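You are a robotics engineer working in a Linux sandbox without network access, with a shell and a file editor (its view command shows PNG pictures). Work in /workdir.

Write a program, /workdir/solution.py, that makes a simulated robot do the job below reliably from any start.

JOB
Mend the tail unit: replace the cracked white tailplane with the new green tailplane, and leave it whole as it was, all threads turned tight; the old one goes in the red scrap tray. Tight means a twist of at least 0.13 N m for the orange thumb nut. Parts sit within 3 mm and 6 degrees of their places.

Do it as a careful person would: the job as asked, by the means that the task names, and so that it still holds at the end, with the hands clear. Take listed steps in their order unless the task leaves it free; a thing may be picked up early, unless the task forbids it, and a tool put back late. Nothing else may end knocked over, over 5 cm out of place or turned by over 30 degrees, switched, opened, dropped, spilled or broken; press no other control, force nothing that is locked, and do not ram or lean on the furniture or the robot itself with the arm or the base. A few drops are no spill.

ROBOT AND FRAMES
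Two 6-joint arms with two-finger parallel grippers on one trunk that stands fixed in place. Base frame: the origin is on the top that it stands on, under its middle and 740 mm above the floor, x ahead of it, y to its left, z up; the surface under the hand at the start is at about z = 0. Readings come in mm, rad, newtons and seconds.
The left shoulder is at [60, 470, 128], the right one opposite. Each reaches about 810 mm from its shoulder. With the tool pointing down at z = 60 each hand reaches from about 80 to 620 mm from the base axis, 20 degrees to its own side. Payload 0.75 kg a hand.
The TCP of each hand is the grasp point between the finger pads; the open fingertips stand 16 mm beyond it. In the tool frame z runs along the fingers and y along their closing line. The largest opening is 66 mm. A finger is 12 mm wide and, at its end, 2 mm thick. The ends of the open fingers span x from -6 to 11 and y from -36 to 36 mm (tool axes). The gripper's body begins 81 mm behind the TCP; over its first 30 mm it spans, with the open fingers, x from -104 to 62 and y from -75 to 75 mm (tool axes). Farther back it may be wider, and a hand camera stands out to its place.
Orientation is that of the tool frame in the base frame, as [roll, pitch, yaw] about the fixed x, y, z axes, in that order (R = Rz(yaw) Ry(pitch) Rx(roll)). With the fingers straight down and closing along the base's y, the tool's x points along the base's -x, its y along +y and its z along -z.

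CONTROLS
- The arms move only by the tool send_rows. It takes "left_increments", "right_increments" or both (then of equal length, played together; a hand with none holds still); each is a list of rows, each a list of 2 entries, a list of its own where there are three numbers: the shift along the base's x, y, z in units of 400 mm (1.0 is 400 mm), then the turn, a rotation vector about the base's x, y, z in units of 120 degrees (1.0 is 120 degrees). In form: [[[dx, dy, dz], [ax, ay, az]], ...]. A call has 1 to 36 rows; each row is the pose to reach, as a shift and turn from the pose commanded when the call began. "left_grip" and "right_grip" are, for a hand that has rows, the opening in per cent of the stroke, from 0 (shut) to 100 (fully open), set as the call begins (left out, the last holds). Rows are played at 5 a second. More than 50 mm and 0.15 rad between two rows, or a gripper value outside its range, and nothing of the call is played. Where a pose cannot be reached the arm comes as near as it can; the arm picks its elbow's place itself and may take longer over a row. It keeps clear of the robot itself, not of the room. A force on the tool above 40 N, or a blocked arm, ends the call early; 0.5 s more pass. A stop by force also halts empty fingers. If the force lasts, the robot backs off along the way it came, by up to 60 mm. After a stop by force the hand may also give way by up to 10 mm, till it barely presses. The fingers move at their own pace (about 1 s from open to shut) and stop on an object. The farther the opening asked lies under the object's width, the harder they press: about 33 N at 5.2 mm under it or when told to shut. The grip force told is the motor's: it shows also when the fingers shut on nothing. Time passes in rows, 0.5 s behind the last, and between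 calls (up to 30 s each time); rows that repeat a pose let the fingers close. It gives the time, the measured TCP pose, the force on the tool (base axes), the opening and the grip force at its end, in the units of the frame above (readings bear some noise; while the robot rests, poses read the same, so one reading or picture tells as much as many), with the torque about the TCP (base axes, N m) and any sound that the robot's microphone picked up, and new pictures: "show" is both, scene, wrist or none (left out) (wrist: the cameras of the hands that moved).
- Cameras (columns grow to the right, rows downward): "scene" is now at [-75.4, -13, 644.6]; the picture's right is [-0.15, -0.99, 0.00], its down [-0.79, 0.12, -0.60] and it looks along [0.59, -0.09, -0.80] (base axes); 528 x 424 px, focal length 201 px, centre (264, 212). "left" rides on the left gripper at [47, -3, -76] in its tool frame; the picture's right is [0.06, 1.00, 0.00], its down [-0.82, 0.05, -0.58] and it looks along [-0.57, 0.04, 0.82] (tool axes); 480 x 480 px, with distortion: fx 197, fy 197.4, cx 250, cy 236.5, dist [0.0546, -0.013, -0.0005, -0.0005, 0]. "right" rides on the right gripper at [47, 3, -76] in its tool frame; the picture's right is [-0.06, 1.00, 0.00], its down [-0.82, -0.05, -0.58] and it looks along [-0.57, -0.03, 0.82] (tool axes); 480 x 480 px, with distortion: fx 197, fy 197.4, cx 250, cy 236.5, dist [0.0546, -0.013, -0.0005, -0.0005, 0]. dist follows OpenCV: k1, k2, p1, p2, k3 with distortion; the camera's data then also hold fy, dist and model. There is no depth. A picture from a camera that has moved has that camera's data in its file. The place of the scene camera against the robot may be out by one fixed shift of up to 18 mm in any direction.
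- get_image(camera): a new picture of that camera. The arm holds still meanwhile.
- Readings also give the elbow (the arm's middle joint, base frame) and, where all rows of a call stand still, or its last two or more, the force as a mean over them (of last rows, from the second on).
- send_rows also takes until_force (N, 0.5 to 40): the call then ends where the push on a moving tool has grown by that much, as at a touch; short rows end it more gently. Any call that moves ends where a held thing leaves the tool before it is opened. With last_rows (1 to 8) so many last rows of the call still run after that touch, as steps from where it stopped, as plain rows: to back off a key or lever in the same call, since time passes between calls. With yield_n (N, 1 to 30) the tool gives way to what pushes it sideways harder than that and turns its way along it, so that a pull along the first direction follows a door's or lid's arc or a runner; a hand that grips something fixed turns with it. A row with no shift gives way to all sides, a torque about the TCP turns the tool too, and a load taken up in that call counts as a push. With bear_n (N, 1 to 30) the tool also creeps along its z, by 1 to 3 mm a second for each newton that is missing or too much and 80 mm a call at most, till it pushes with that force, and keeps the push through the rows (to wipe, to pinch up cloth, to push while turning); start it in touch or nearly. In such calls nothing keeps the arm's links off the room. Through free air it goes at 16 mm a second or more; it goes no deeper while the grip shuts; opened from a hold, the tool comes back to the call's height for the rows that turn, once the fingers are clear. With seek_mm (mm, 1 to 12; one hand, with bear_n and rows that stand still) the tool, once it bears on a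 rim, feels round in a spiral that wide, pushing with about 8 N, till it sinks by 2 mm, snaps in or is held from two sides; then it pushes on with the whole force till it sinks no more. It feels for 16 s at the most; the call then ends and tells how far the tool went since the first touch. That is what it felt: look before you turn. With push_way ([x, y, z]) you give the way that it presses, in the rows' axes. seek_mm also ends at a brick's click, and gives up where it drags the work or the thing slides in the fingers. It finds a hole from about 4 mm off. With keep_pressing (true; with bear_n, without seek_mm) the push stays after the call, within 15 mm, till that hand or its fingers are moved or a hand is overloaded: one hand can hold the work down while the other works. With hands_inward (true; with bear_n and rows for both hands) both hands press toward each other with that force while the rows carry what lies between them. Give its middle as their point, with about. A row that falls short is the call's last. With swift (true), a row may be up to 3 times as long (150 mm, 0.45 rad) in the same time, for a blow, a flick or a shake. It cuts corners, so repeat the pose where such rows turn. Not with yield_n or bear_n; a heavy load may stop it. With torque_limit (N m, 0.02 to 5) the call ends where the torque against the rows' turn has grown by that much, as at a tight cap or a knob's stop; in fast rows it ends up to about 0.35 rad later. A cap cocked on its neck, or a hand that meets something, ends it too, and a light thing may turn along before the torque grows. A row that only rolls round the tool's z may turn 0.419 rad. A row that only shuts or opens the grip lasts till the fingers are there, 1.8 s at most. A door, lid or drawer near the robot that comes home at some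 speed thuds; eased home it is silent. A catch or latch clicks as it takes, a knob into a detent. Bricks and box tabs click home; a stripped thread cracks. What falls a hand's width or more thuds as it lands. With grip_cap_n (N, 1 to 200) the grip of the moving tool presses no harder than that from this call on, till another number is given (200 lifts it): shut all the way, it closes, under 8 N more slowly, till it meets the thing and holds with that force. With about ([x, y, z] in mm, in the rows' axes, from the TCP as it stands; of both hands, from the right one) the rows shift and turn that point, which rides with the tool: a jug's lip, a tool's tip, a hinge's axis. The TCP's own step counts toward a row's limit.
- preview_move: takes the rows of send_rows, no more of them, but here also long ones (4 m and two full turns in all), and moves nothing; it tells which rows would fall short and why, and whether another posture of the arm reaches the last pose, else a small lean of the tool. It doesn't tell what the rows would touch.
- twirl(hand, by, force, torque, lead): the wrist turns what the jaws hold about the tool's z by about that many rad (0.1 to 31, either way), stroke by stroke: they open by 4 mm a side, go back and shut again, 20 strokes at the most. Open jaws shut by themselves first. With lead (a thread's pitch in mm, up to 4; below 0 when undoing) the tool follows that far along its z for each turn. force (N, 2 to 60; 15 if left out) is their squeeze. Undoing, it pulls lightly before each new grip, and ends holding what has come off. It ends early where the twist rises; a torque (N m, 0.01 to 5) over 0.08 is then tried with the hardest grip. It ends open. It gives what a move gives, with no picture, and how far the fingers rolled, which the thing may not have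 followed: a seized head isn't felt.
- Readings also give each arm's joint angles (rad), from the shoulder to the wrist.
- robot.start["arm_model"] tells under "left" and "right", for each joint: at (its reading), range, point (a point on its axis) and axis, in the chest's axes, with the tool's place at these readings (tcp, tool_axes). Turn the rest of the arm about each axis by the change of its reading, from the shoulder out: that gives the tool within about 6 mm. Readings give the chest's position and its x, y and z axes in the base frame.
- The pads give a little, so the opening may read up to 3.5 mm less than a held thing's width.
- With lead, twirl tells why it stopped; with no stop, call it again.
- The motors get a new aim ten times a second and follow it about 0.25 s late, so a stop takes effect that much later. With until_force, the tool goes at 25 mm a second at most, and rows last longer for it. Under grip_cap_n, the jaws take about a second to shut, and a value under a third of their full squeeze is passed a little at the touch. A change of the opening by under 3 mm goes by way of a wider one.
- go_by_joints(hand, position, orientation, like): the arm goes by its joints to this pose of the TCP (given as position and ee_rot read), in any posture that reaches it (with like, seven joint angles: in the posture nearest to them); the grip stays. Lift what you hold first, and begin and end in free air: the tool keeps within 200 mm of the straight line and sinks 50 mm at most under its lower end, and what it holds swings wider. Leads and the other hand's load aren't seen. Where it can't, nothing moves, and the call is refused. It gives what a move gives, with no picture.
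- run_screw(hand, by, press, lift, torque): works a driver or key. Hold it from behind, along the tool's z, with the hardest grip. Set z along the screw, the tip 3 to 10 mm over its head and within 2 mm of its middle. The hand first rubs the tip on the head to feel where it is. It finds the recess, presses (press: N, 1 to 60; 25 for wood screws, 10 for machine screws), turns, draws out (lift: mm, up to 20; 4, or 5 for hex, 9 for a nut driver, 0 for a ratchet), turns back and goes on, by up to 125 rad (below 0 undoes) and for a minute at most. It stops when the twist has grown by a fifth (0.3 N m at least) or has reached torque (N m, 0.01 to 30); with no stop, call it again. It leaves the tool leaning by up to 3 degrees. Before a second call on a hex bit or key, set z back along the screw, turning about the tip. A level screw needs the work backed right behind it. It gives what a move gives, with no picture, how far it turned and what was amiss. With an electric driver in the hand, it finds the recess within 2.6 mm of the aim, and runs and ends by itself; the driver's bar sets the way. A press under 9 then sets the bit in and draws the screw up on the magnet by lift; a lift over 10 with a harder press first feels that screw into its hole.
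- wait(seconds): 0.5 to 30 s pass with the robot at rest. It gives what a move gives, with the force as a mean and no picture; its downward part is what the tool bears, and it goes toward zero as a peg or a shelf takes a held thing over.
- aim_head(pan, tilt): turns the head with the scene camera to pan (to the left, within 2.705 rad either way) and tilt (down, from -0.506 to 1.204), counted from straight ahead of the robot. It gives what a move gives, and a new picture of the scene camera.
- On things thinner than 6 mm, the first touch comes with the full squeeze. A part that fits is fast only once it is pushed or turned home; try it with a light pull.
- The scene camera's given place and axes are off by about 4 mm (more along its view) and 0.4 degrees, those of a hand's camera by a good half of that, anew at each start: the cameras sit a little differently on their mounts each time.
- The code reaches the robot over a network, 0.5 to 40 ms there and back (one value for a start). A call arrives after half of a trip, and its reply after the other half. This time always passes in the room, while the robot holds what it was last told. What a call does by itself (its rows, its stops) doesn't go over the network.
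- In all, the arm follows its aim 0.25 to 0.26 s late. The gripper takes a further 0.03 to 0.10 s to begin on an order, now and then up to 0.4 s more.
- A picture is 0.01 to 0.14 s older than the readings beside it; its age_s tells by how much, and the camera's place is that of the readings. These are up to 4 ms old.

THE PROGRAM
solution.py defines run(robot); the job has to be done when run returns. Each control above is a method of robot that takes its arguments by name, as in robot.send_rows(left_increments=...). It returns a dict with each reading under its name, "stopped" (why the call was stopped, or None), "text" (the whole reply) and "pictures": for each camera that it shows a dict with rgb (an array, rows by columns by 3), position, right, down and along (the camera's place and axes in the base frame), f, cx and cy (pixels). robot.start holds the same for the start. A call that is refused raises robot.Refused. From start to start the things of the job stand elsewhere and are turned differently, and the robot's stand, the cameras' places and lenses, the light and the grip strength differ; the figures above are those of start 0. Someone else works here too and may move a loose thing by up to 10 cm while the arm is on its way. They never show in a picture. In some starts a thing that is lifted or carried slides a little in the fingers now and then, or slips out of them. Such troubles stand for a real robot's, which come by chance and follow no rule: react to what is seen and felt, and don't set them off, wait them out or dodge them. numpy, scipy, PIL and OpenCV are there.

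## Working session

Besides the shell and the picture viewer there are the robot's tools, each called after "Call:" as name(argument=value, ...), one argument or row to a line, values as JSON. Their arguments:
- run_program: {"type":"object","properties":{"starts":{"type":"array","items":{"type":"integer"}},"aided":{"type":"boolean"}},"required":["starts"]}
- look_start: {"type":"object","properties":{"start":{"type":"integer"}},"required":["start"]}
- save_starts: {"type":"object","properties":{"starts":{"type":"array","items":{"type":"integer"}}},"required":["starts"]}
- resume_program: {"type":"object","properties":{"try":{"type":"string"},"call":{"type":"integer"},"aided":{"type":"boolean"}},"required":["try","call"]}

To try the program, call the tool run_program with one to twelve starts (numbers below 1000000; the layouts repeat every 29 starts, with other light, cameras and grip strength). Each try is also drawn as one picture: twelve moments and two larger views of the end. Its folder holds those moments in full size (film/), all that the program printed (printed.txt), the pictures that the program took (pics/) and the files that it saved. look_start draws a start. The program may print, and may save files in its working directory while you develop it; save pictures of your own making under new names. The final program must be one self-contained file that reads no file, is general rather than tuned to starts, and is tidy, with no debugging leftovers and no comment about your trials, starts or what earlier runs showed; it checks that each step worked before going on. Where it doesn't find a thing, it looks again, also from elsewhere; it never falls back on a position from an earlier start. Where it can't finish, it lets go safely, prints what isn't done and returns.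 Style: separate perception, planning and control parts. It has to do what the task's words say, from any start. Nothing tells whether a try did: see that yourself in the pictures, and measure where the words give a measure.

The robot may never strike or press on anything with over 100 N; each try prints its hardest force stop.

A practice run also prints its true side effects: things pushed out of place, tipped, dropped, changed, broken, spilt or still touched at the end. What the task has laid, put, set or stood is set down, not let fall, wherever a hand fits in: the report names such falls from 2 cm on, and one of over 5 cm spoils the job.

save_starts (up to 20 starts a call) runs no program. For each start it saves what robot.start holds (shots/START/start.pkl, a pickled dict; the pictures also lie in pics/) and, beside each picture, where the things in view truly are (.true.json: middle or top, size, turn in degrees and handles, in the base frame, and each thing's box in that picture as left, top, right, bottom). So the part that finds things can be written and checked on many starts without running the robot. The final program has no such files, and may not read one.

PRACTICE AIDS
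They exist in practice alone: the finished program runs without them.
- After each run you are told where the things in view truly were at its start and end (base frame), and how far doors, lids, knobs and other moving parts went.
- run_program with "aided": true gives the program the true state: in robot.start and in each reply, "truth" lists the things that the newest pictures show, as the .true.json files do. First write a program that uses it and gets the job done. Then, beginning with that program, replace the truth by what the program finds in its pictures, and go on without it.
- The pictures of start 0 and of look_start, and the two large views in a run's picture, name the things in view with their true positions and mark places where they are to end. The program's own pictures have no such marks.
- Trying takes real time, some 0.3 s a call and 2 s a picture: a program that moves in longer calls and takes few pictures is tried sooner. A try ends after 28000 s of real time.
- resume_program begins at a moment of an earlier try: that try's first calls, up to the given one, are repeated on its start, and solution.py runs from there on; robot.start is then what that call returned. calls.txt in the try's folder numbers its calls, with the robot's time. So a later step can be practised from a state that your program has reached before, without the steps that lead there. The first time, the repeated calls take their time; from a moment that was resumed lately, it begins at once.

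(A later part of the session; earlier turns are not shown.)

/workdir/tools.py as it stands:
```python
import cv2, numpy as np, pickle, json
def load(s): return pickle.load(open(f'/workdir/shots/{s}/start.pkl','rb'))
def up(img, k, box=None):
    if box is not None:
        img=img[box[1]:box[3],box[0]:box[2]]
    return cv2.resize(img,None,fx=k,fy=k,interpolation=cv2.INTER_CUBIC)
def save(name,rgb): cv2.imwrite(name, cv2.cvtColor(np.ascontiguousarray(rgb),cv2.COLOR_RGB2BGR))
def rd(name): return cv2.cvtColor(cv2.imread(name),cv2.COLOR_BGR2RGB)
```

View /workdir/tmp/a.png

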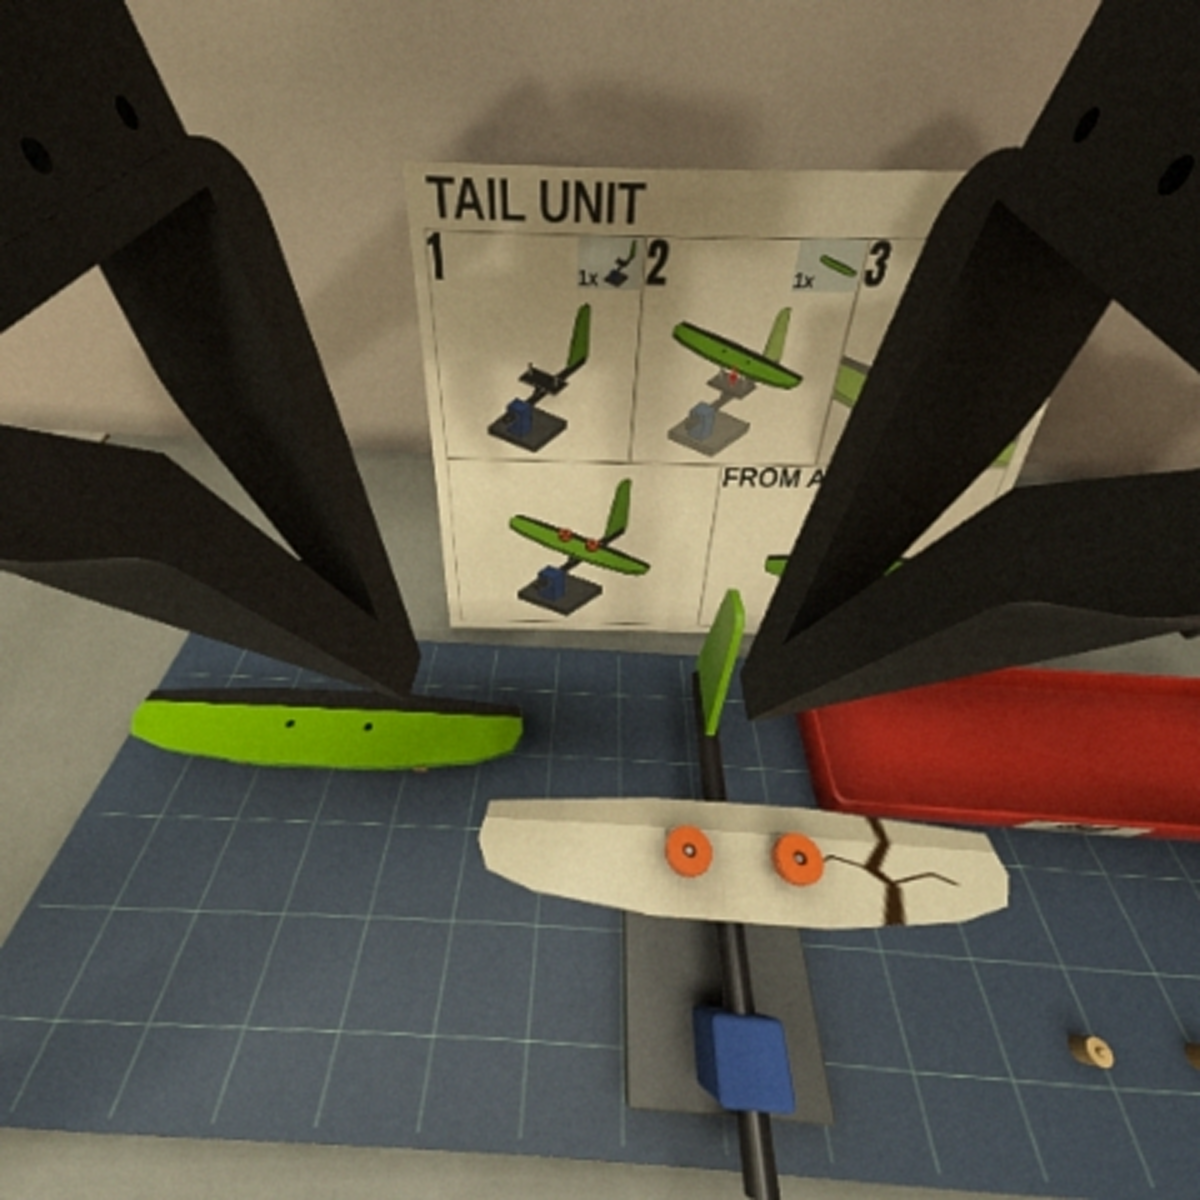

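View /workdir/tmp/b.png

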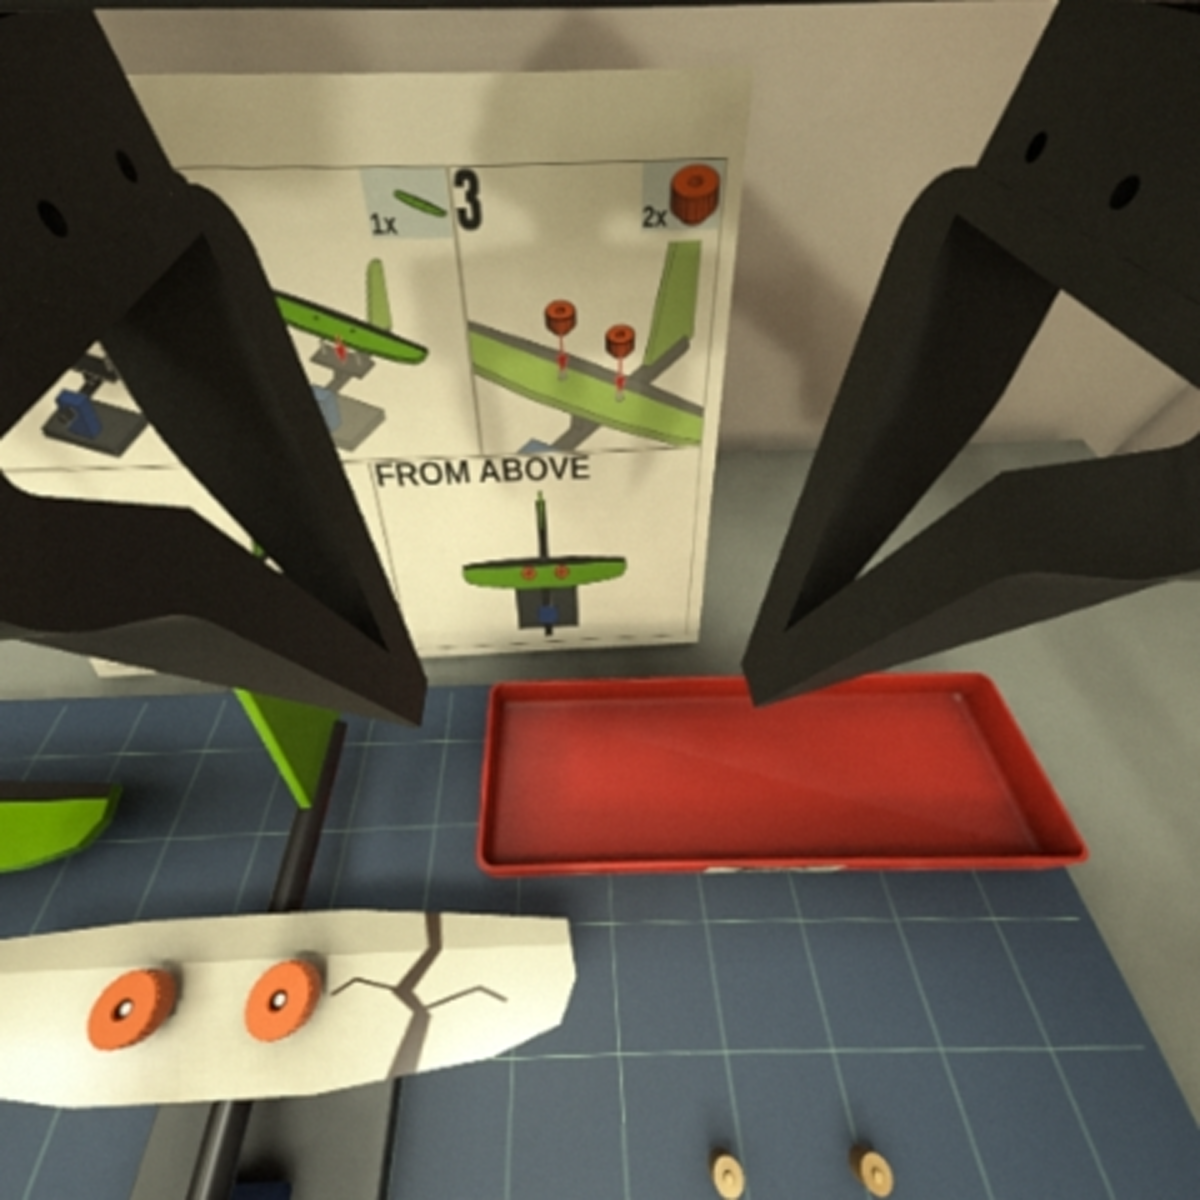

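View /workdir/tmp/c.png

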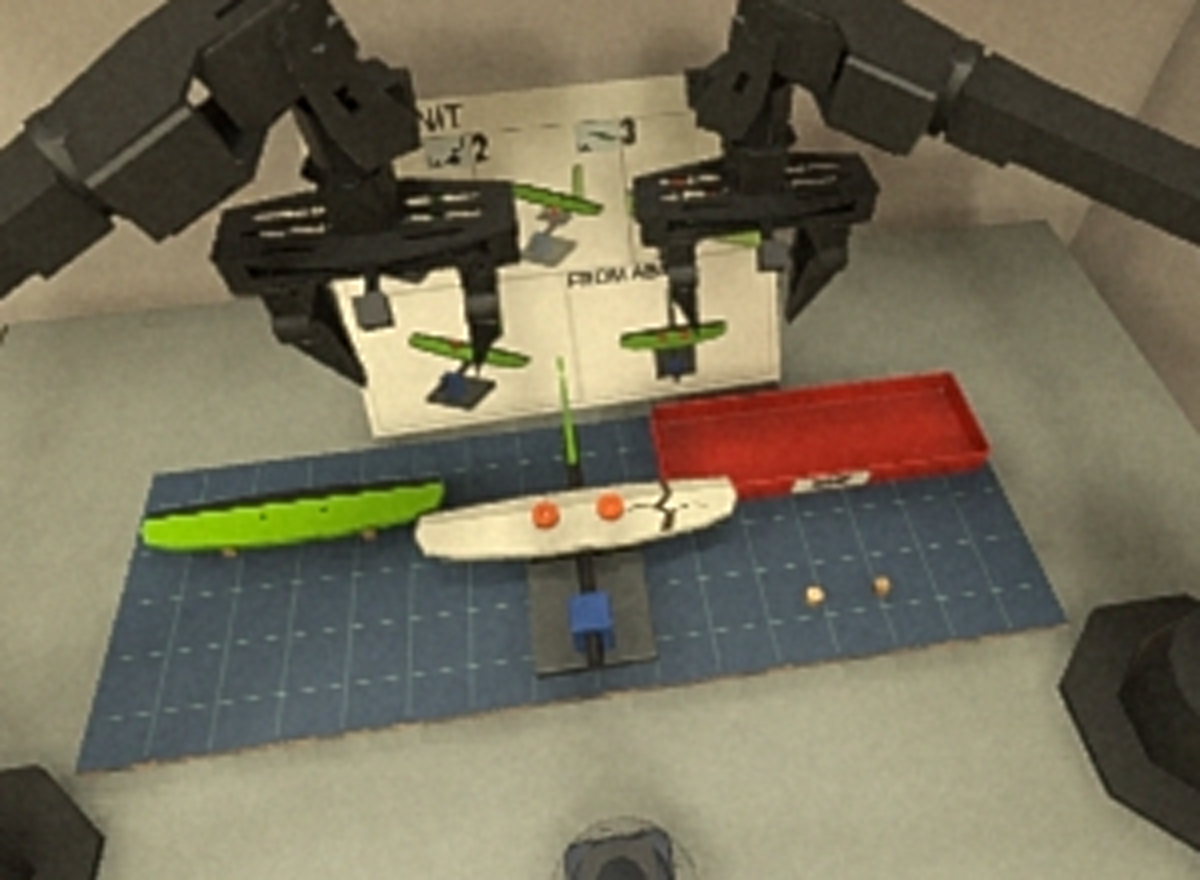

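```bash
cd /workdir; cat > explib.py <<'EOF'
import numpy as np, pickle, math
from scipy.spatial.transform import Rotation as Rot
LOG=[]
def keep(tag,r):
    LOG.append((tag,r)); return r
def dump():
    pickle.dump(LOG,open('log.pkl','wb'))
def Rof(r,h): return Rot.from_euler('xyz',r[h+'_ee_rot']).as_matrix()
def Pof(r,h): return np.array(r[h+'_position'],float)
def down(yaw=0,pitch=0):
    return Rot.from_euler('z',yaw,degrees=True).as_matrix()@Rot.from_euler('y',pitch,degrees=True).as_matrix()@np.diag([-1.,1,-1])
class A:
    def __init__(s,robot):
        s.robot=robot; s.last=keep('start',robot.start)
    def rel(s,h,dp,rv=(0,0,0),step=25,hold=1,tag='',**kw):
        dp=np.array(dp,float); rv=np.array(rv,float)
        n=max(1,int(math.ceil(max(np.linalg.norm(dp)/step,np.linalg.norm(rv)/0.12))))
        rows=[[list(dp*(i/n)/400),list(rv*(i/n)/math.radians(120))] for i in list(range(1,n+1))+[n]*hold]
        if 'grip' in kw: kw[h+'_grip']=kw.pop('grip')
        r=s.robot.send_rows(**{h+'_increments':rows},**kw)
        s.last=keep(tag,r)
        print(tag,h,'d',np.round(dp,1),np.round(np.degrees(rv),1),'->',r[h+'_position'],np.round(np.degrees(Rot.from_matrix(Rof(r,h)@down().T).as_rotvec()),2),'F',r[h+'_force'],r[h+'_wrist_torque'],r[h+'_grip_width'],r['stopped'],'t',r['clock'])
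        return r
    def go(s,h,p,R,**kw):
        return s.rel(h,np.array(p)-Pof(s.last,h),Rot.from_matrix(R@Rof(s.last,h).T).as_rotvec(),**kw)
    def pic(s,c,tag=''):
        r=s.robot.get_image(camera=c); keep(tag,r); return r
EOF
cat explib.py > solution.py; cat >> solution.py <<'EOF'
def run(robot):
    a=A(robot)
    try:
        a.go('left',[300,280,230],down(),tag='Laway',show='wrist')
        print(a.last['text'])
        for i,(p,yaw) in enumerate([([300,-26,200],0),([280,-26,150],0),([270,-26,125],0),([270,0,135],0),([270,0,150],90),([200,-190,150],0),([200,-190,70],0),([365,-235,150],0),([365,-235,120],90)]):
            if i in(5,7):
                a.go('right',Pof(a.last,'right')*[1,1,0]+[0,0,180],Rof(a.last,'right'),tag='up')
            a.go('right',p,down(yaw),tag=f'R{i}')
            a.go('right',p,down(yaw),tag=f'R{i}b')
            a.go('right',p,down(yaw),tag=f'R{i}c',show='wrist')
        for i,(p,yaw) in enumerate([([345,250,150],0),([345,250,80],0),([345,250,80],-90),([345,250,180],-90),([270,0,180],-90)]):
            a.go('left',p,down(yaw),tag=f'L{i}')
            a.go('left',p,down(yaw),tag=f'L{i}b',show='wrist')
        r=a.pic('scene')
        print(r['text'], r.keys())
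    finally:
        dump()
EOF
```

```text
(no output)
```

Call:
run_program(
  starts=[0],
  aided=true,
)

```text
start 0: the program ran to its end; ended at 58 s after 41 calls; force stops 0; side effects: none; picture: runs/004_start0/film.png
truly, at the start (base frame, mm): new green tailplane middle [345.0, 250.0, 33.0], turned -90.0 degrees; orange thumb nut middle [270.0, 26.0, 93.0], turned -90.0 degrees; orange thumb nut middle [270.0, -26.0, 93.0], turned -90.0 degrees; cracked white tailplane middle [270.0, 0.0, 82.0], turned -90.0 degrees; tail scrap top [365.0, -235.0, 13.0], turned -90.0 degrees; red scrap tray middle [365.0, -235.0, 24.0], turned -90.0 degrees; tail boom middle [276.0, 0.0, 78.0], turned -90.0 degrees; tail repair board middle [290.0, 0.0, 15.0], turned -90.0 degrees; tail leaflet middle [551.0, -12.0, 133.0], turned -88.0 degrees
truly, at the end (base frame, mm): new green tailplane middle [345.0, 250.0, 33.0], turned -90.0 degrees; orange thumb nut middle [270.0, 26.0, 93.0], turned -90.0 degrees; orange thumb nut middle [270.0, -26.0, 93.0], turned -90.0 degrees; cracked white tailplane middle [270.0, 0.0, 82.0], turned -90.0 degrees; tail scrap top [365.0, -235.0, 13.0], turned -90.0 degrees; red scrap tray middle [365.0, -235.0, 24.0], turned -90.0 degrees; tail boom middle [276.0, 0.0, 78.0], turned -90.0 degrees; tail repair board middle [290.0, 0.0, 15.0], turned -90.0 degrees; tail leaflet middle [551.0, -12.0, 133.0], turned -88.0 degrees
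, -0.01] 66.1 None t 32.6
R7 right d [166.  -46.2 -20.2] [ 1.4 -0.8 -0. ] -> [363.4, -235.7, 159.8] [ 1.01 -0.29 -0.09] F [-3.2, -2.8, -0.7] [-0.1, 0.12, -0.03] 66.1 None t 34.8
R7b right d [ 1.6  0.7 -9.8] [-1.   0.3  0.1] -> [366.8, -234.3, 152.6] [ 0.49 -0.11 -0.02] F [-1.5, -0.5, 0.7] [-0.06, 0.15, 0.03] 66.1 None t 35.7
R7c right d [-1.8 -0.7 -2.6] [-0.5  0.1  0. ] -> [367.5, -235.3, 151.6] [ 0.32 -0.29 -0.02] F [0.6, 0.0, 2.0] [-0.08, 0.12, -0.02] 66.1 None t 36.6
R8 right d [ -2.5   0.3 -31.6] [-0.5 -0.  90. ] -> [364.6, -234.4, 118.0] [ 0.15 -0.21 89.7 ] F [1.0, 1.0, 1.6] [-0.1, 0.12, 0.0] 66.1 None t 40.2
R8b right d [ 0.4 -0.6  2. ] [-0.2  0.   0.3] -> [363.3, -235.3, 117.8] [ 0.25  0.43 90.1 ] F [-1.2, -2.6, -0.3] [0.09, -0.06, -0.05] 66.1 None t 41.1
R8c right d [1.7 0.3 2.2] [ 0.1 -0.4 -0.1] -> [363.8, -236.4, 117.9] [-2.000e-02  6.100e-01  9.022e+01] F [-2.0, -2.6, -0.8] [0.02, 0.03, 0.0] 66.1 None t 42.1
L0 left d [ 45.8 -32.1 -81.8] [ 0.2 -0.6 -0.1] -> [342.8, 249.0, 157.2] [-1.01 -0.92  0.08] F [0.6, -0.4, 2.9] [0.08, 0.13, 0.03] 66.1 None t 43.6
L0b left d [ 2.2  1.  -7.2] [ 1.   0.9 -0.1] -> [345.0, 251.1, 148.3] [ 0.21 -0.11  0.03] F [-1.2, 0.2, 0.8] [-0.02, -0.06, -0.01] 66.1 None t 44.6
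L1 left d [  0.   -1.1 -68.3] [-0.2  0.1 -0. ] -> [347.2, 249.9, 81.4] [ 0.09 -0.23  0.03] F [1.2, -0.5, 2.1] [0.1, 0.1, 0.0] 66.1 None t 45.9
L1b left d [-2.2  0.1 -1.4] [-0.1  0.2 -0. ] -> [344.8, 250.2, 78.8] [ 0.03  0.17 -0.02] F [1.2, -0.6, 2.8] [0.13, 0.07, 0.02] 66.1 None t 46.8
L2 left d [ 0.2 -0.2  1.2] [ -0.2  -0.1 -90. ] -> [343.9, 250.6, 77.5] [ -0.39   0.57 -90.22] F [-0.7, -0.5, 0.7] [0.08, 0.01, 0.01] 66.1 None t 50.4
L2b left d [ 1.1 -0.6  2.5] [-0.1 -0.6  0.2] -> [344.0, 250.8, 77.5] [  0.11   0.7  -90.16] F [-1.8, 0.3, -0.2] [-0.07, -0.06, 0.04] 66.1 None t 51.3
L3 left d [  1.   -0.8 102.5] [-0.5 -0.4  0.2] -> [346.0, 249.0, 168.7] [-3.000e-02  1.740e+00 -8.986e+01] F [-0.6, -0.1, -3.3] [-0.01, -0.09, 0.0] 66.1 None t 53.1
L3b left d [-1.   1.  11.3] [-1.1 -1.1 -0.1] -> [345.3, 249.8, 180.6] [ -0.15  -0.3  -89.93] F [0.1, -0.4, -3.4] [-0.01, -0.07, -0.01] 66.1 None t 54.0
L4 left d [ -75.3 -249.8   -0.6] [ 0.3  0.1 -0.1] -> [271.4, 1.8, 189.6] [  0.48  -1.74 -90.09] F [-3.4, 8.5, -2.7] [-0.11, 0.0, -0.06] 66.1 None t 57.0
L4b left d [-1.4 -1.8 -9.6] [0.8 1.4 0.1] -> [269.2, -0.6, 180.6] [  0.48   0.15 -90.1 ] F [-2.9, 7.7, -2.7] [-0.04, -0.05, -0.01] 66.1 None t 57.9
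taken dict_keys(['stopped', 'text', 'taken', 'truth', 'pictures'])
```

```bash
cd /workdir; ls runs/004_start0 runs/004_start0/pics runs/004_start0/film; cat runs/004_start0/printed.txt | head -60; head -5 runs/004_start0/calls.txt | cut -c1-400
```

```text
runs/004_start0:
calls.txt
film
film.png
log.pkl
pics
printed.txt
solution.py

runs/004_start0/film:
00_0s.png
01_5s.png
02_11s.png
03_19s.png
04_26s.png
05_31s.png
06_37s.png
07_42s.png
08_50s.png
09_57s.png
10_58s.png
11_58s.png

runs/004_start0/pics:
000_left.json
000_left.png
000_right.json
000_right.png
000_scene.json
000_scene.png
001_left.json
001_left.png
005_right.json
005_right.png
008_right.json
008_right.png
012_right.json
012_right.png
015_right.json
015_right.png
019_right.json
019_right.png
024_right.json
024_right.png
027_right.json
027_right.png
032_right.json
032_right.png
036_right.json
036_right.png
039_left.json
039_left.png
041_left.json
041_left.png
044_left.json
044_left.png
046_left.json
046_left.png
049_left.json
049_left.png
050_scene.json
050_scene.png
Laway left d [ 23.7 190.6 -57. ] [-0.7 -0.4  0. ] -> [300.8, 280.4, 230.6] [0.15 0.92 0.02] F [3.7, -3.1, 1.8] [0.08, 0.07, -0.01] 66.1 None t 2.6
clock: 2.6
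left_position: [300.8, 280.4, 230.6]
left_ee_rot: [3.139, -0.016, 3.142]
left_force: [3.7, -3.1, 1.8]
left_wrist_torque: [0.08, 0.07, -0.01]
left_grip_width: 66.1
left_grasp_force: 0.0
left_joint angles: [0.661, -0.166, 0.0, 1.749, 0.009, 1.573, 0.661]
left_elbow: [66.8, 464.0, 434.0]
right_position: [328.4, -133.2, 243.4]
right_ee_rot: [-3.131, -0.005, 3.142]
right_force: [-0.1, -0.5, -0.1]
right_wrist_torque: [0.05, 0.01, -0.03]
right_grip_width: 66.1
right_grasp_force: 0.1
right_joint angles: [0.899, 0.264, 0.0, 1.169, -0.002, 1.719, 0.897]
right_elbow: [143.9, -363.8, 401.9]
left joints allow a turn about the tool's z of: [3.665, -2.269]
chest position: [-0.1, 0.1, 128.0]
chest axes: [[1.0, 0.0, 0.0], [0.0, 1.0, 0.0], [0.0, 0.0, 1.0]]
head pan, tilt: [-0.152, 0.927]
R0 right d [-28.4 107.2 -43.4] [ 0.6 -0.3 -0. ] -> [300.9, -29.1, 201.8] [ 0.09 -0.29  0.21] F [-4.3, -7.1, -3.8] [0.12, -0.06, -0.01] 66.1 None t 4.3
R0b right d [-0.9  3.1 -1.8] [-0.1  0.3 -0.2] -> [299.4, -25.7, 200.0] [ 0.21 -0.12 -0.32] F [-3.6, -6.1, -3.3] [0.12, -0.12, 0.03] 66.1 None t 5.2
R0c right d [ 0.6 -0.3  0. ] [-0.2  0.1  0.3] -> [299.3, -25.8, 200.3] [-0.09  0.11 -0.09] F [-5.3, -6.8, -4.7] [0.14, -0.08, -0.01] 66.1 None t 6.2
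R1 right d [-19.3  -0.2 -50.3] [ 0.1 -0.1  0.1] -> [280.4, -24.3, 134.9] [-1.81  0.8   0.1 ] F [3.6, 7.5, 1.4] [-0.14, 0.1, 0.01] 66.1 None t 7.5
R1b right d [-0.4 -1.7 15.1] [ 1.8 -0.8 -0.1] -> [280.1, -25.1, 149.2] [ 0.03 -0.06  0.21] F [3.7, 7.4, 1.3] [-0.13, 0.1, 0.03] 66.1 None t 8.5
R1c right d [-0.1 -0.9  0.8] [-0.   0.1 -0.2] -> [279.6, -25.8, 150.6] [ 0.09 -0.17  0.21] F [3.4, 6.7, 1.4] [-0.07, 0.06, -0.01] 66.1 None t 9.4
R2 right d [ -9.6  -0.2 -25.6] [-0.1  0.2 -0.2] -> [270.7, -28.5, 125.4] [-0.09  0.   -0.32] F [3.6, 6.3, 0.9] [-0.12, 0.03, 0.04] 66.1 None t 10.6
R2b right d [-0.7  2.5 -0.4] [ 0.1 -0.   0.3] -> [269.7, -28.2, 125.6] [ 0.02 -0.   -0.32] F [-0.2, -1.5, -3.1] [0.05, -0.05, 0.02] 66.1 None t 11.5
R2c right d [ 0.3  2.2 -0.6] [-0.   0.   0.3] -> [269.6, -25.0, 129.5] [ 0.61 -0.23 -0.09] F [-1.4, -3.0, -2.9] [0.12, -0.12, -0.03] 66.1 None t 12.4
R3 right d [ 0.4 25.   5.5] [-0.6  0.2  0.1] -> [269.6, -0.3, 144.0] [ 1.18 -0.51  0.5 ] F [-3.3, -6.8, -2.6] [0.08, -0.06, -0.02] 66.1 None t 13.6
R3b right d [ 0.4  0.3 -9. ] [-1.2  0.5 -0.5] -> [270.1, 0.4, 135.4] [-0.09  0.11  0.03] F [-1.7, -7.2, -2.7] [0.14, 0.0, 0.02] 66.1 None t 14.5
R3c right d [-0.1 -0.4 -0.4] [ 0.1 -0.1 -0. ] -> [269.7, 0.7, 135.3] [-0.09  0.11  0.03] F [-1.2, -2.0, 1.1] [-0.02, 0.03, 0.02] 66.1 None t 15.5
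R4 right d [ 0.3 -0.7 14.7] [ 0.2 -0.  90. ] -> [268.7, 0.5, 148.2] [ 0.61  1.24 89.69] F [-3.7, -6.9, -1.7] [0.12, -0.11, -0.02] 66.1 None t 19.0
R4b right d [ 1.3 -0.5  1.8] [ 0.4 -1.2  0.3] -> [270.7, 0.7, 147.0] [ 0.25  0.7  89.99] F [1.4, 3.4, 2.1] [-0.12, 0.08, -0.01] 66.1 None t 19.9
R4c right d [-0.7 -0.7  3. ] [ 0.3 -0.6  0. ] -> [272.0, 0.2, 146.6] [-0.24  0.57 89.99] F [2.2, 5.3, 2.8] [-0.04, 0.05, 0.01] 66.1 None t 20.9
up right d [ 0.   0.  33.4] [0. 0. 0.] -> [270.9, -1.1, 180.7] [-0.15  0.3  90.05] F [-2.6, -5.9, -2.3] [0.11, -0.04, 0.02] 66.1 None t 22.1
R5 right d [ -70.9 -188.9  -30.7] [  0.2  -0.3 -90. ] -> [200.2, -186.9, 153.9] [-2.49 -0.7   0.59] F [0.3, 4.4, 2.1] [-0.1, 0.04, 0.01] 66.1 None t 25.6
R5b right d [-0.2 -3.1 -3.9] [ 2.5  0.7 -0.6] -> [199.7, -190.2, 150.6] [-0.09 -0.23 -0.66] F [3.1, 4.4, 1.5] [-0.16, 0.02, -0.01] 66.1 None t 26.5
R5c right d [ 0.3  0.2 -0.6] [0.1 0.2 0.7] -> [200.4, -190.3, 150.7] [0.02 0.11 0.44] F [1.7, 3.3, -0.6] [0.03, -0.06, -0.03] 66.1 None t 27.5
R6 right d [ -0.4   0.3 -80.7] [-0.  -0.1 -0.4] -> [200.4, -191.7, 77.5] [ 1.18 -0.57 -0.09] F [0.8, -0.4, 2.9] [-0.13, 0.05, 0.03] 66.1 None t 29.0
R6b right d [-0.4  1.7 -7.5] [-1.2  0.6  0.1] -> [198.2, -191.2, 68.2] [ 0.09  0.11 -0.21] F [-1.9, -0.4, 1.3] [-0.05, 0.04, 0.0] 66.1 None t 29.9
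R6c right d [1.8 1.2 1.8] [-0.1 -0.1  0.2] -> [198.6, -191.2, 68.4] [-0.09  0.11 -0.21] F [-2.8, -3.9, 0.0] [0.17, -0.07, -0.03] 66.1 None t 30.9
up right d [  0.    0.  111.6] [0. 0. 0.] -> [199.0, -188.8, 170.2] [-1.41  0.8   0.03] F [0.1, -0.2, -1.9] [0.14, -0.04, -0.01] 66.1 None t 32.6
R7 right d [166.  -46.2 -20.2] [ 1.4 -0.8 -0. ] -> [363.4, -235.7, 159.8] [ 1.01 -0.29 -0.09] F [-3.2, -2.8, -0.7] [-0.1, 0.12, -0.03] 66.1 None t 34.8
R7b right d [ 1.6  0.7 -9.8] [-1.   0.3  0.1] -> [366.8, -234.3, 152.6] [ 0.49 -0.11 -0.02] F [-1.5, -0.5, 0.7] [-0.06, 0.15, 0.03] 66.1 None t 35.7
R7c right d [-1.8 -0.7 -2.6] [-0.5  0.1  0. ] -> [367.5, -235.3, 151.6] [ 0.32 -0.29 -0.02] F [0.6, 0.0, 2.0] [-0.08, 0.12, -0.02] 66.1 None t 36.6
R8 right d [ -2.5   0.3 -31.6] [-0.5 -0.  90. ] -> [364.6, -234.4, 118.0] [ 0.15 -0.21 89.7 ] F [1.0, 1.0, 1.6] [-0.1, 0.12, 0.0] 66.1 None t 40.2
R8b right d [ 0.4 -0.6  2. ] [-0.2  0.   0.3] -> [363.3, -235.3, 117.8] [ 0.25  0.43 90.1 ] F [-1.2, -2.6, -0.3] [0.09, -0.06, -0.05] 66.1 None t 41.1
R8c right d [1.7 0.3 2.2] [ 0.1 -0.4 -0.1] -> [363.8, -236.4, 117.9] [-2.000e-02  6.100e-01  9.022e+01] F [-2.0, -2.6, -0.8] [0.02, 0.03, 0.0] 66.1 None t 42.1
L0 left d [ 45.8 -32.1 -81.8] [ 0.2 -0.6 -0.1] -> [342.8, 249.0, 157.2] [-1.01 -0.92  0.08] F [0.6, -0.4, 2.9] [0.08, 0.13, 0.03] 66.1 None t 43.6
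L0b left d [ 2.2  1.  -7.2] [ 1.   0.9 -0.1] -> [345.0, 251.1, 148.3] [ 0.21 -0.11  0.03] F [-1.2, 0.2, 0.8] [-0.02, -0.06, -0.01] 66.1 None t 44.6
L1 left d [  0.   -1.1 -68.3] [-0.2  0.1 -0. ] -> [347.2, 249.9, 81.4] [ 0.09 -0.23  0.03] F [1.2, -0.5, 2.1] [0.1, 0.1, 0.0] 66.1 None t 45.9
L1b left d [-2.2  0.1 -1.4] [-0.1  0.2 -0. ] -> [344.8, 250.2, 78.8] [ 0.03  0.17 -0.02] F [1.2, -0.6, 2.8] [0.13, 0.07, 0.02] 66.1 None t 46.8
L2 left d [ 0.2 -0.2  1.2] [ -0.2  -0.1 -90. ] -> [343.9, 250.6, 77.5] [ -0.39   0.57 -90.22] F [-0.7, -0.5, 0.7] [0.08, 0.01, 0.01] 66.1 None t 50.4
L2b left d [ 1.1 -0.6  2.5] [-0.1 -0.6  0.2] -> [344.0, 250.8, 77.5] [  0.11   0.7  -90.16] F [-1.8, 0.3, -0.2] [-0.07, -0.06, 0.04] 66.1 None t 51.3
L3 left d [  1.   -0.8 102.5] [-0.5 -0.4  0.2] -> [346.0, 249.0, 168.7] [-3.000e-02  1.740e+00 -8.986e+01] F [-0.6, -0.1, -3.3] [-0.01, -0.09, 0.0] 66.1 None t 53.1
L3b left d [-1.   1.  11.3] [-1.1 -1.1 -0.1] -> [345.3, 249.8, 180.6] [ -0.15  -0.3  -89.93] F [0.1, -0.4, -3.4] [-0.01, -0.07, -0.01] 66.1 None t 54.0
L4 left d [ -75.3 -249.8   -0.6] [ 0.3  0.1 -0.1] -> [271.4, 1.8, 189.6] [  0.48  -1.74 -90.09] F [-3.4, 8.5, -2.7] [-0.11, 0.0, -0.06] 66.1 None t 57.0
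1 2.6 s send_rows
2 4.3 s send_rows
3 5.2 s send_rows
4 6.2 s send_rows
5 7.5 s send_rows
```

View /workdir/runs/004_start0/film.png

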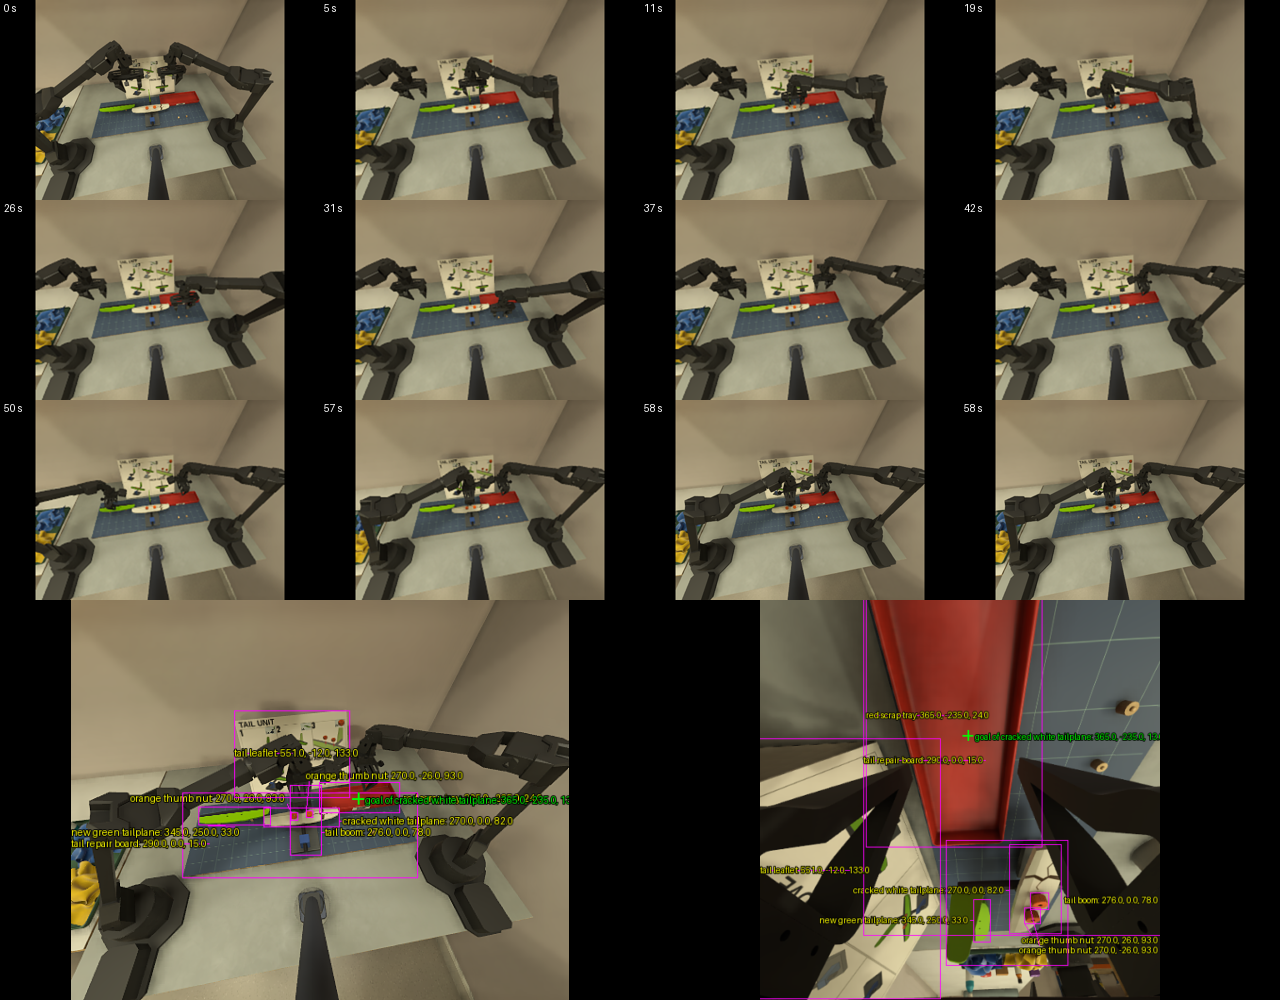

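```bash
cd /workdir; cat >> tools.py <<'EOF'
def sheet(imgs,cols,name,k=1):
    h=max(i.shape[0] for i in imgs); w=max(i.shape[1] for i in imgs)
    rows=(len(imgs)+cols-1)//cols
    S=np.zeros((rows*h,cols*w,3),np.uint8)
    for n,i in enumerate(imgs): S[n//cols*h:n//cols*h+i.shape[0],n%cols*w:n%cols*w+i.shape[1]]=i
    if k!=1: S=cv2.resize(S,None,fx=k,fy=k,interpolation=cv2.INTER_AREA if k<1 else cv2.INTER_CUBIC)
    save(name,S)
EOF
python3 -c "
from tools import *
p='runs/004_start0/pics/'
sheet([rd(p+f'{n:03d}_right.png')[::-1,::-1] for n in (8,12,15,19,24,27)],3,'tmp/a.png',1.1)
sheet([rd(p+f'{n:03d}_left.png')[::-1,::-1] for n in (39,41,44,46,49)]+[rd(p+'032_right.png')[::-1,::-1]],3,'tmp/b.png',1.1)
"
```

```text
(no output)
```

View /workdir/tmp/a.png

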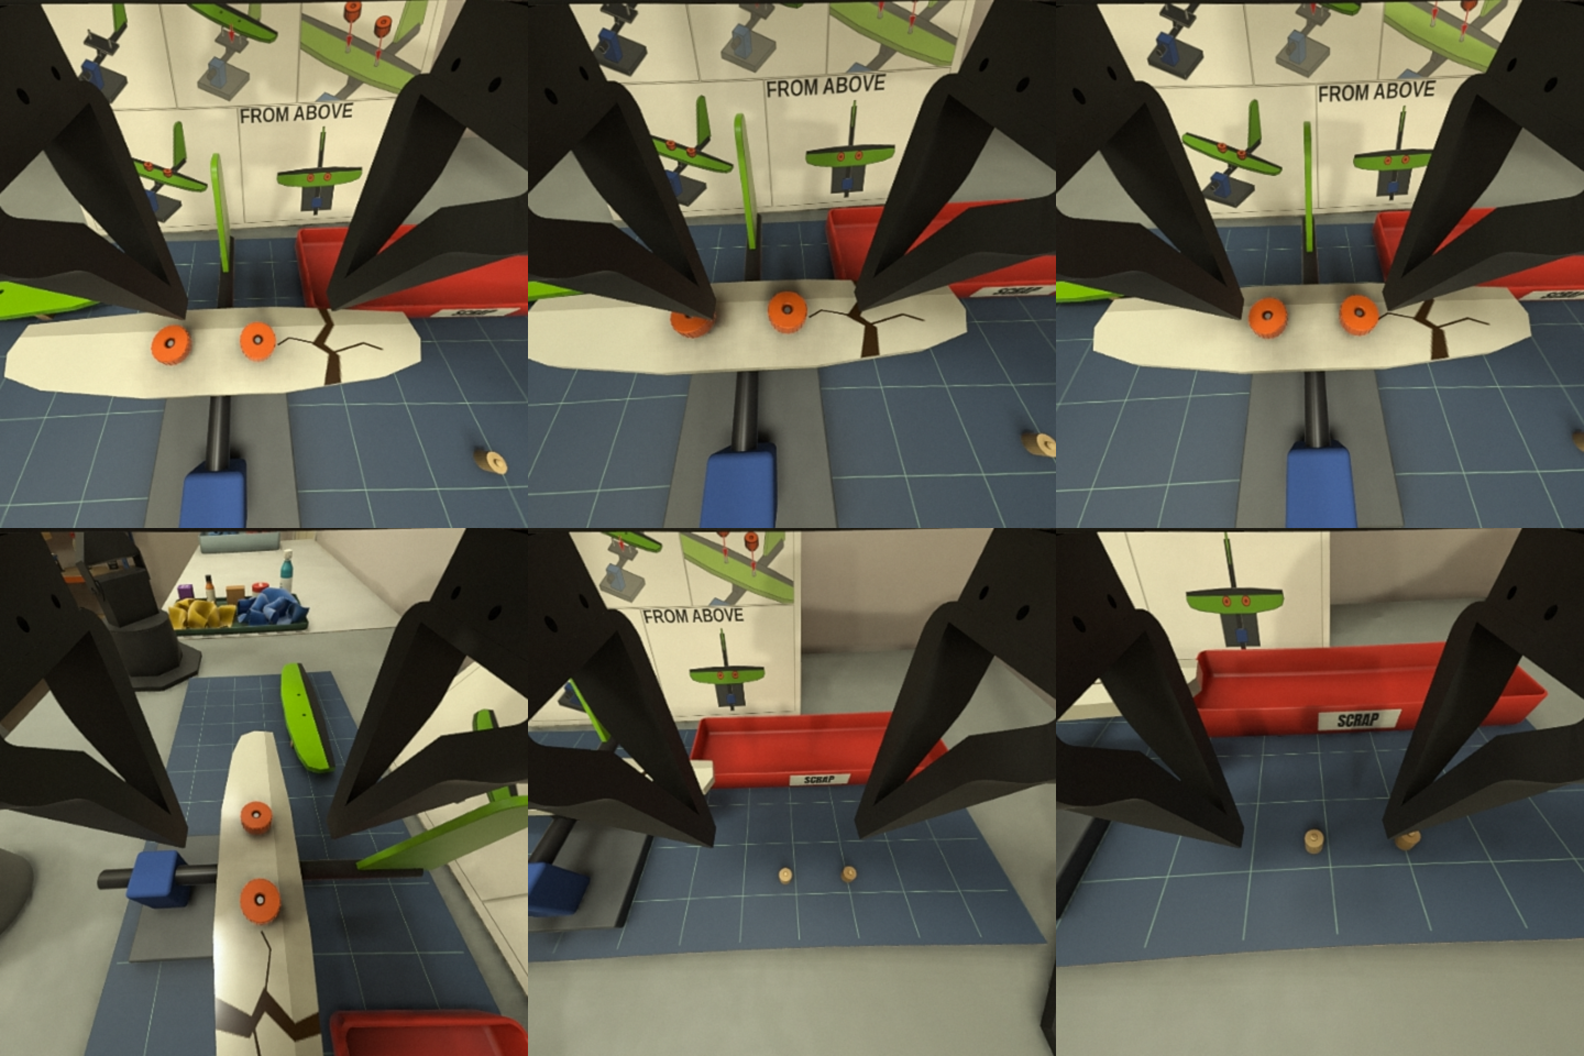

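View /workdir/tmp/b.png

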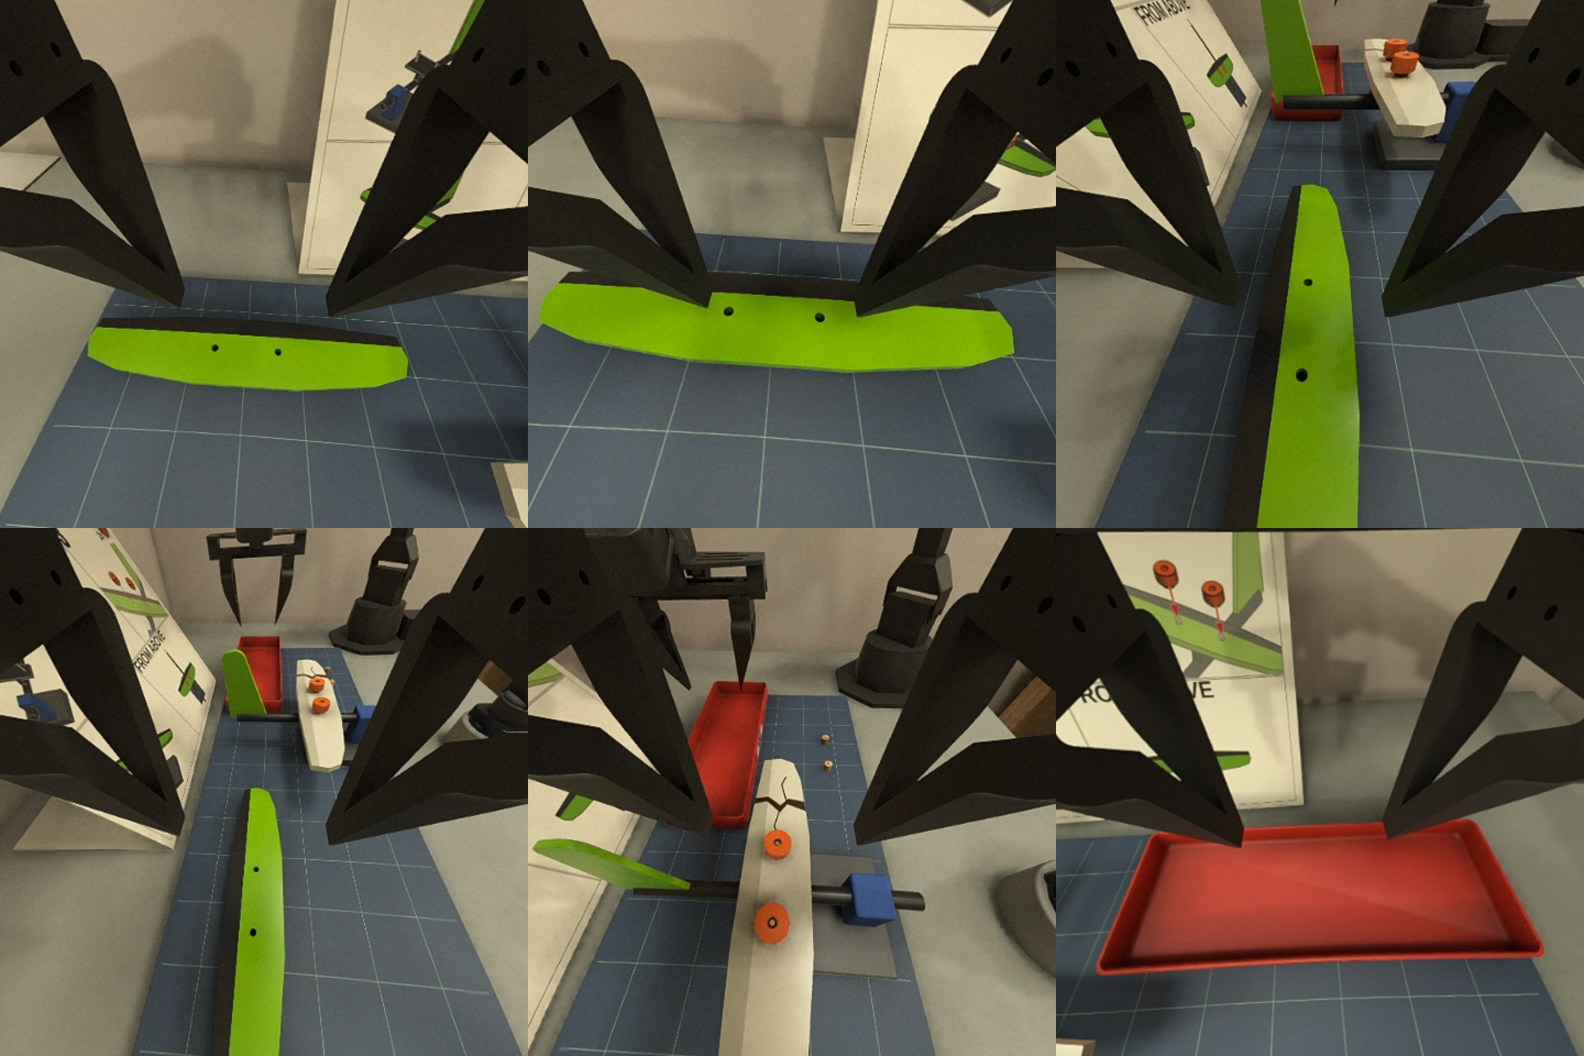

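```bash
cd /workdir; python3 -c "
from tools import *
p='runs/004_start0/pics/'
def c(n,h,cx,cy,w=40): return up(rd(p+f'{n:03d}_{h}.png')[::-1,::-1],6,(max(0,cx-w),max(0,cy-w),cx+w,cy+w))
sheet([c(12,'right',235,283),c(27,'right',235,283),c(12,'right',440,405),c(44,'left',315,55),c(44,'left',224,340),c(36,'right',50,360)],3,'tmp/a.png',1)
"
```

```text
(no output)
```

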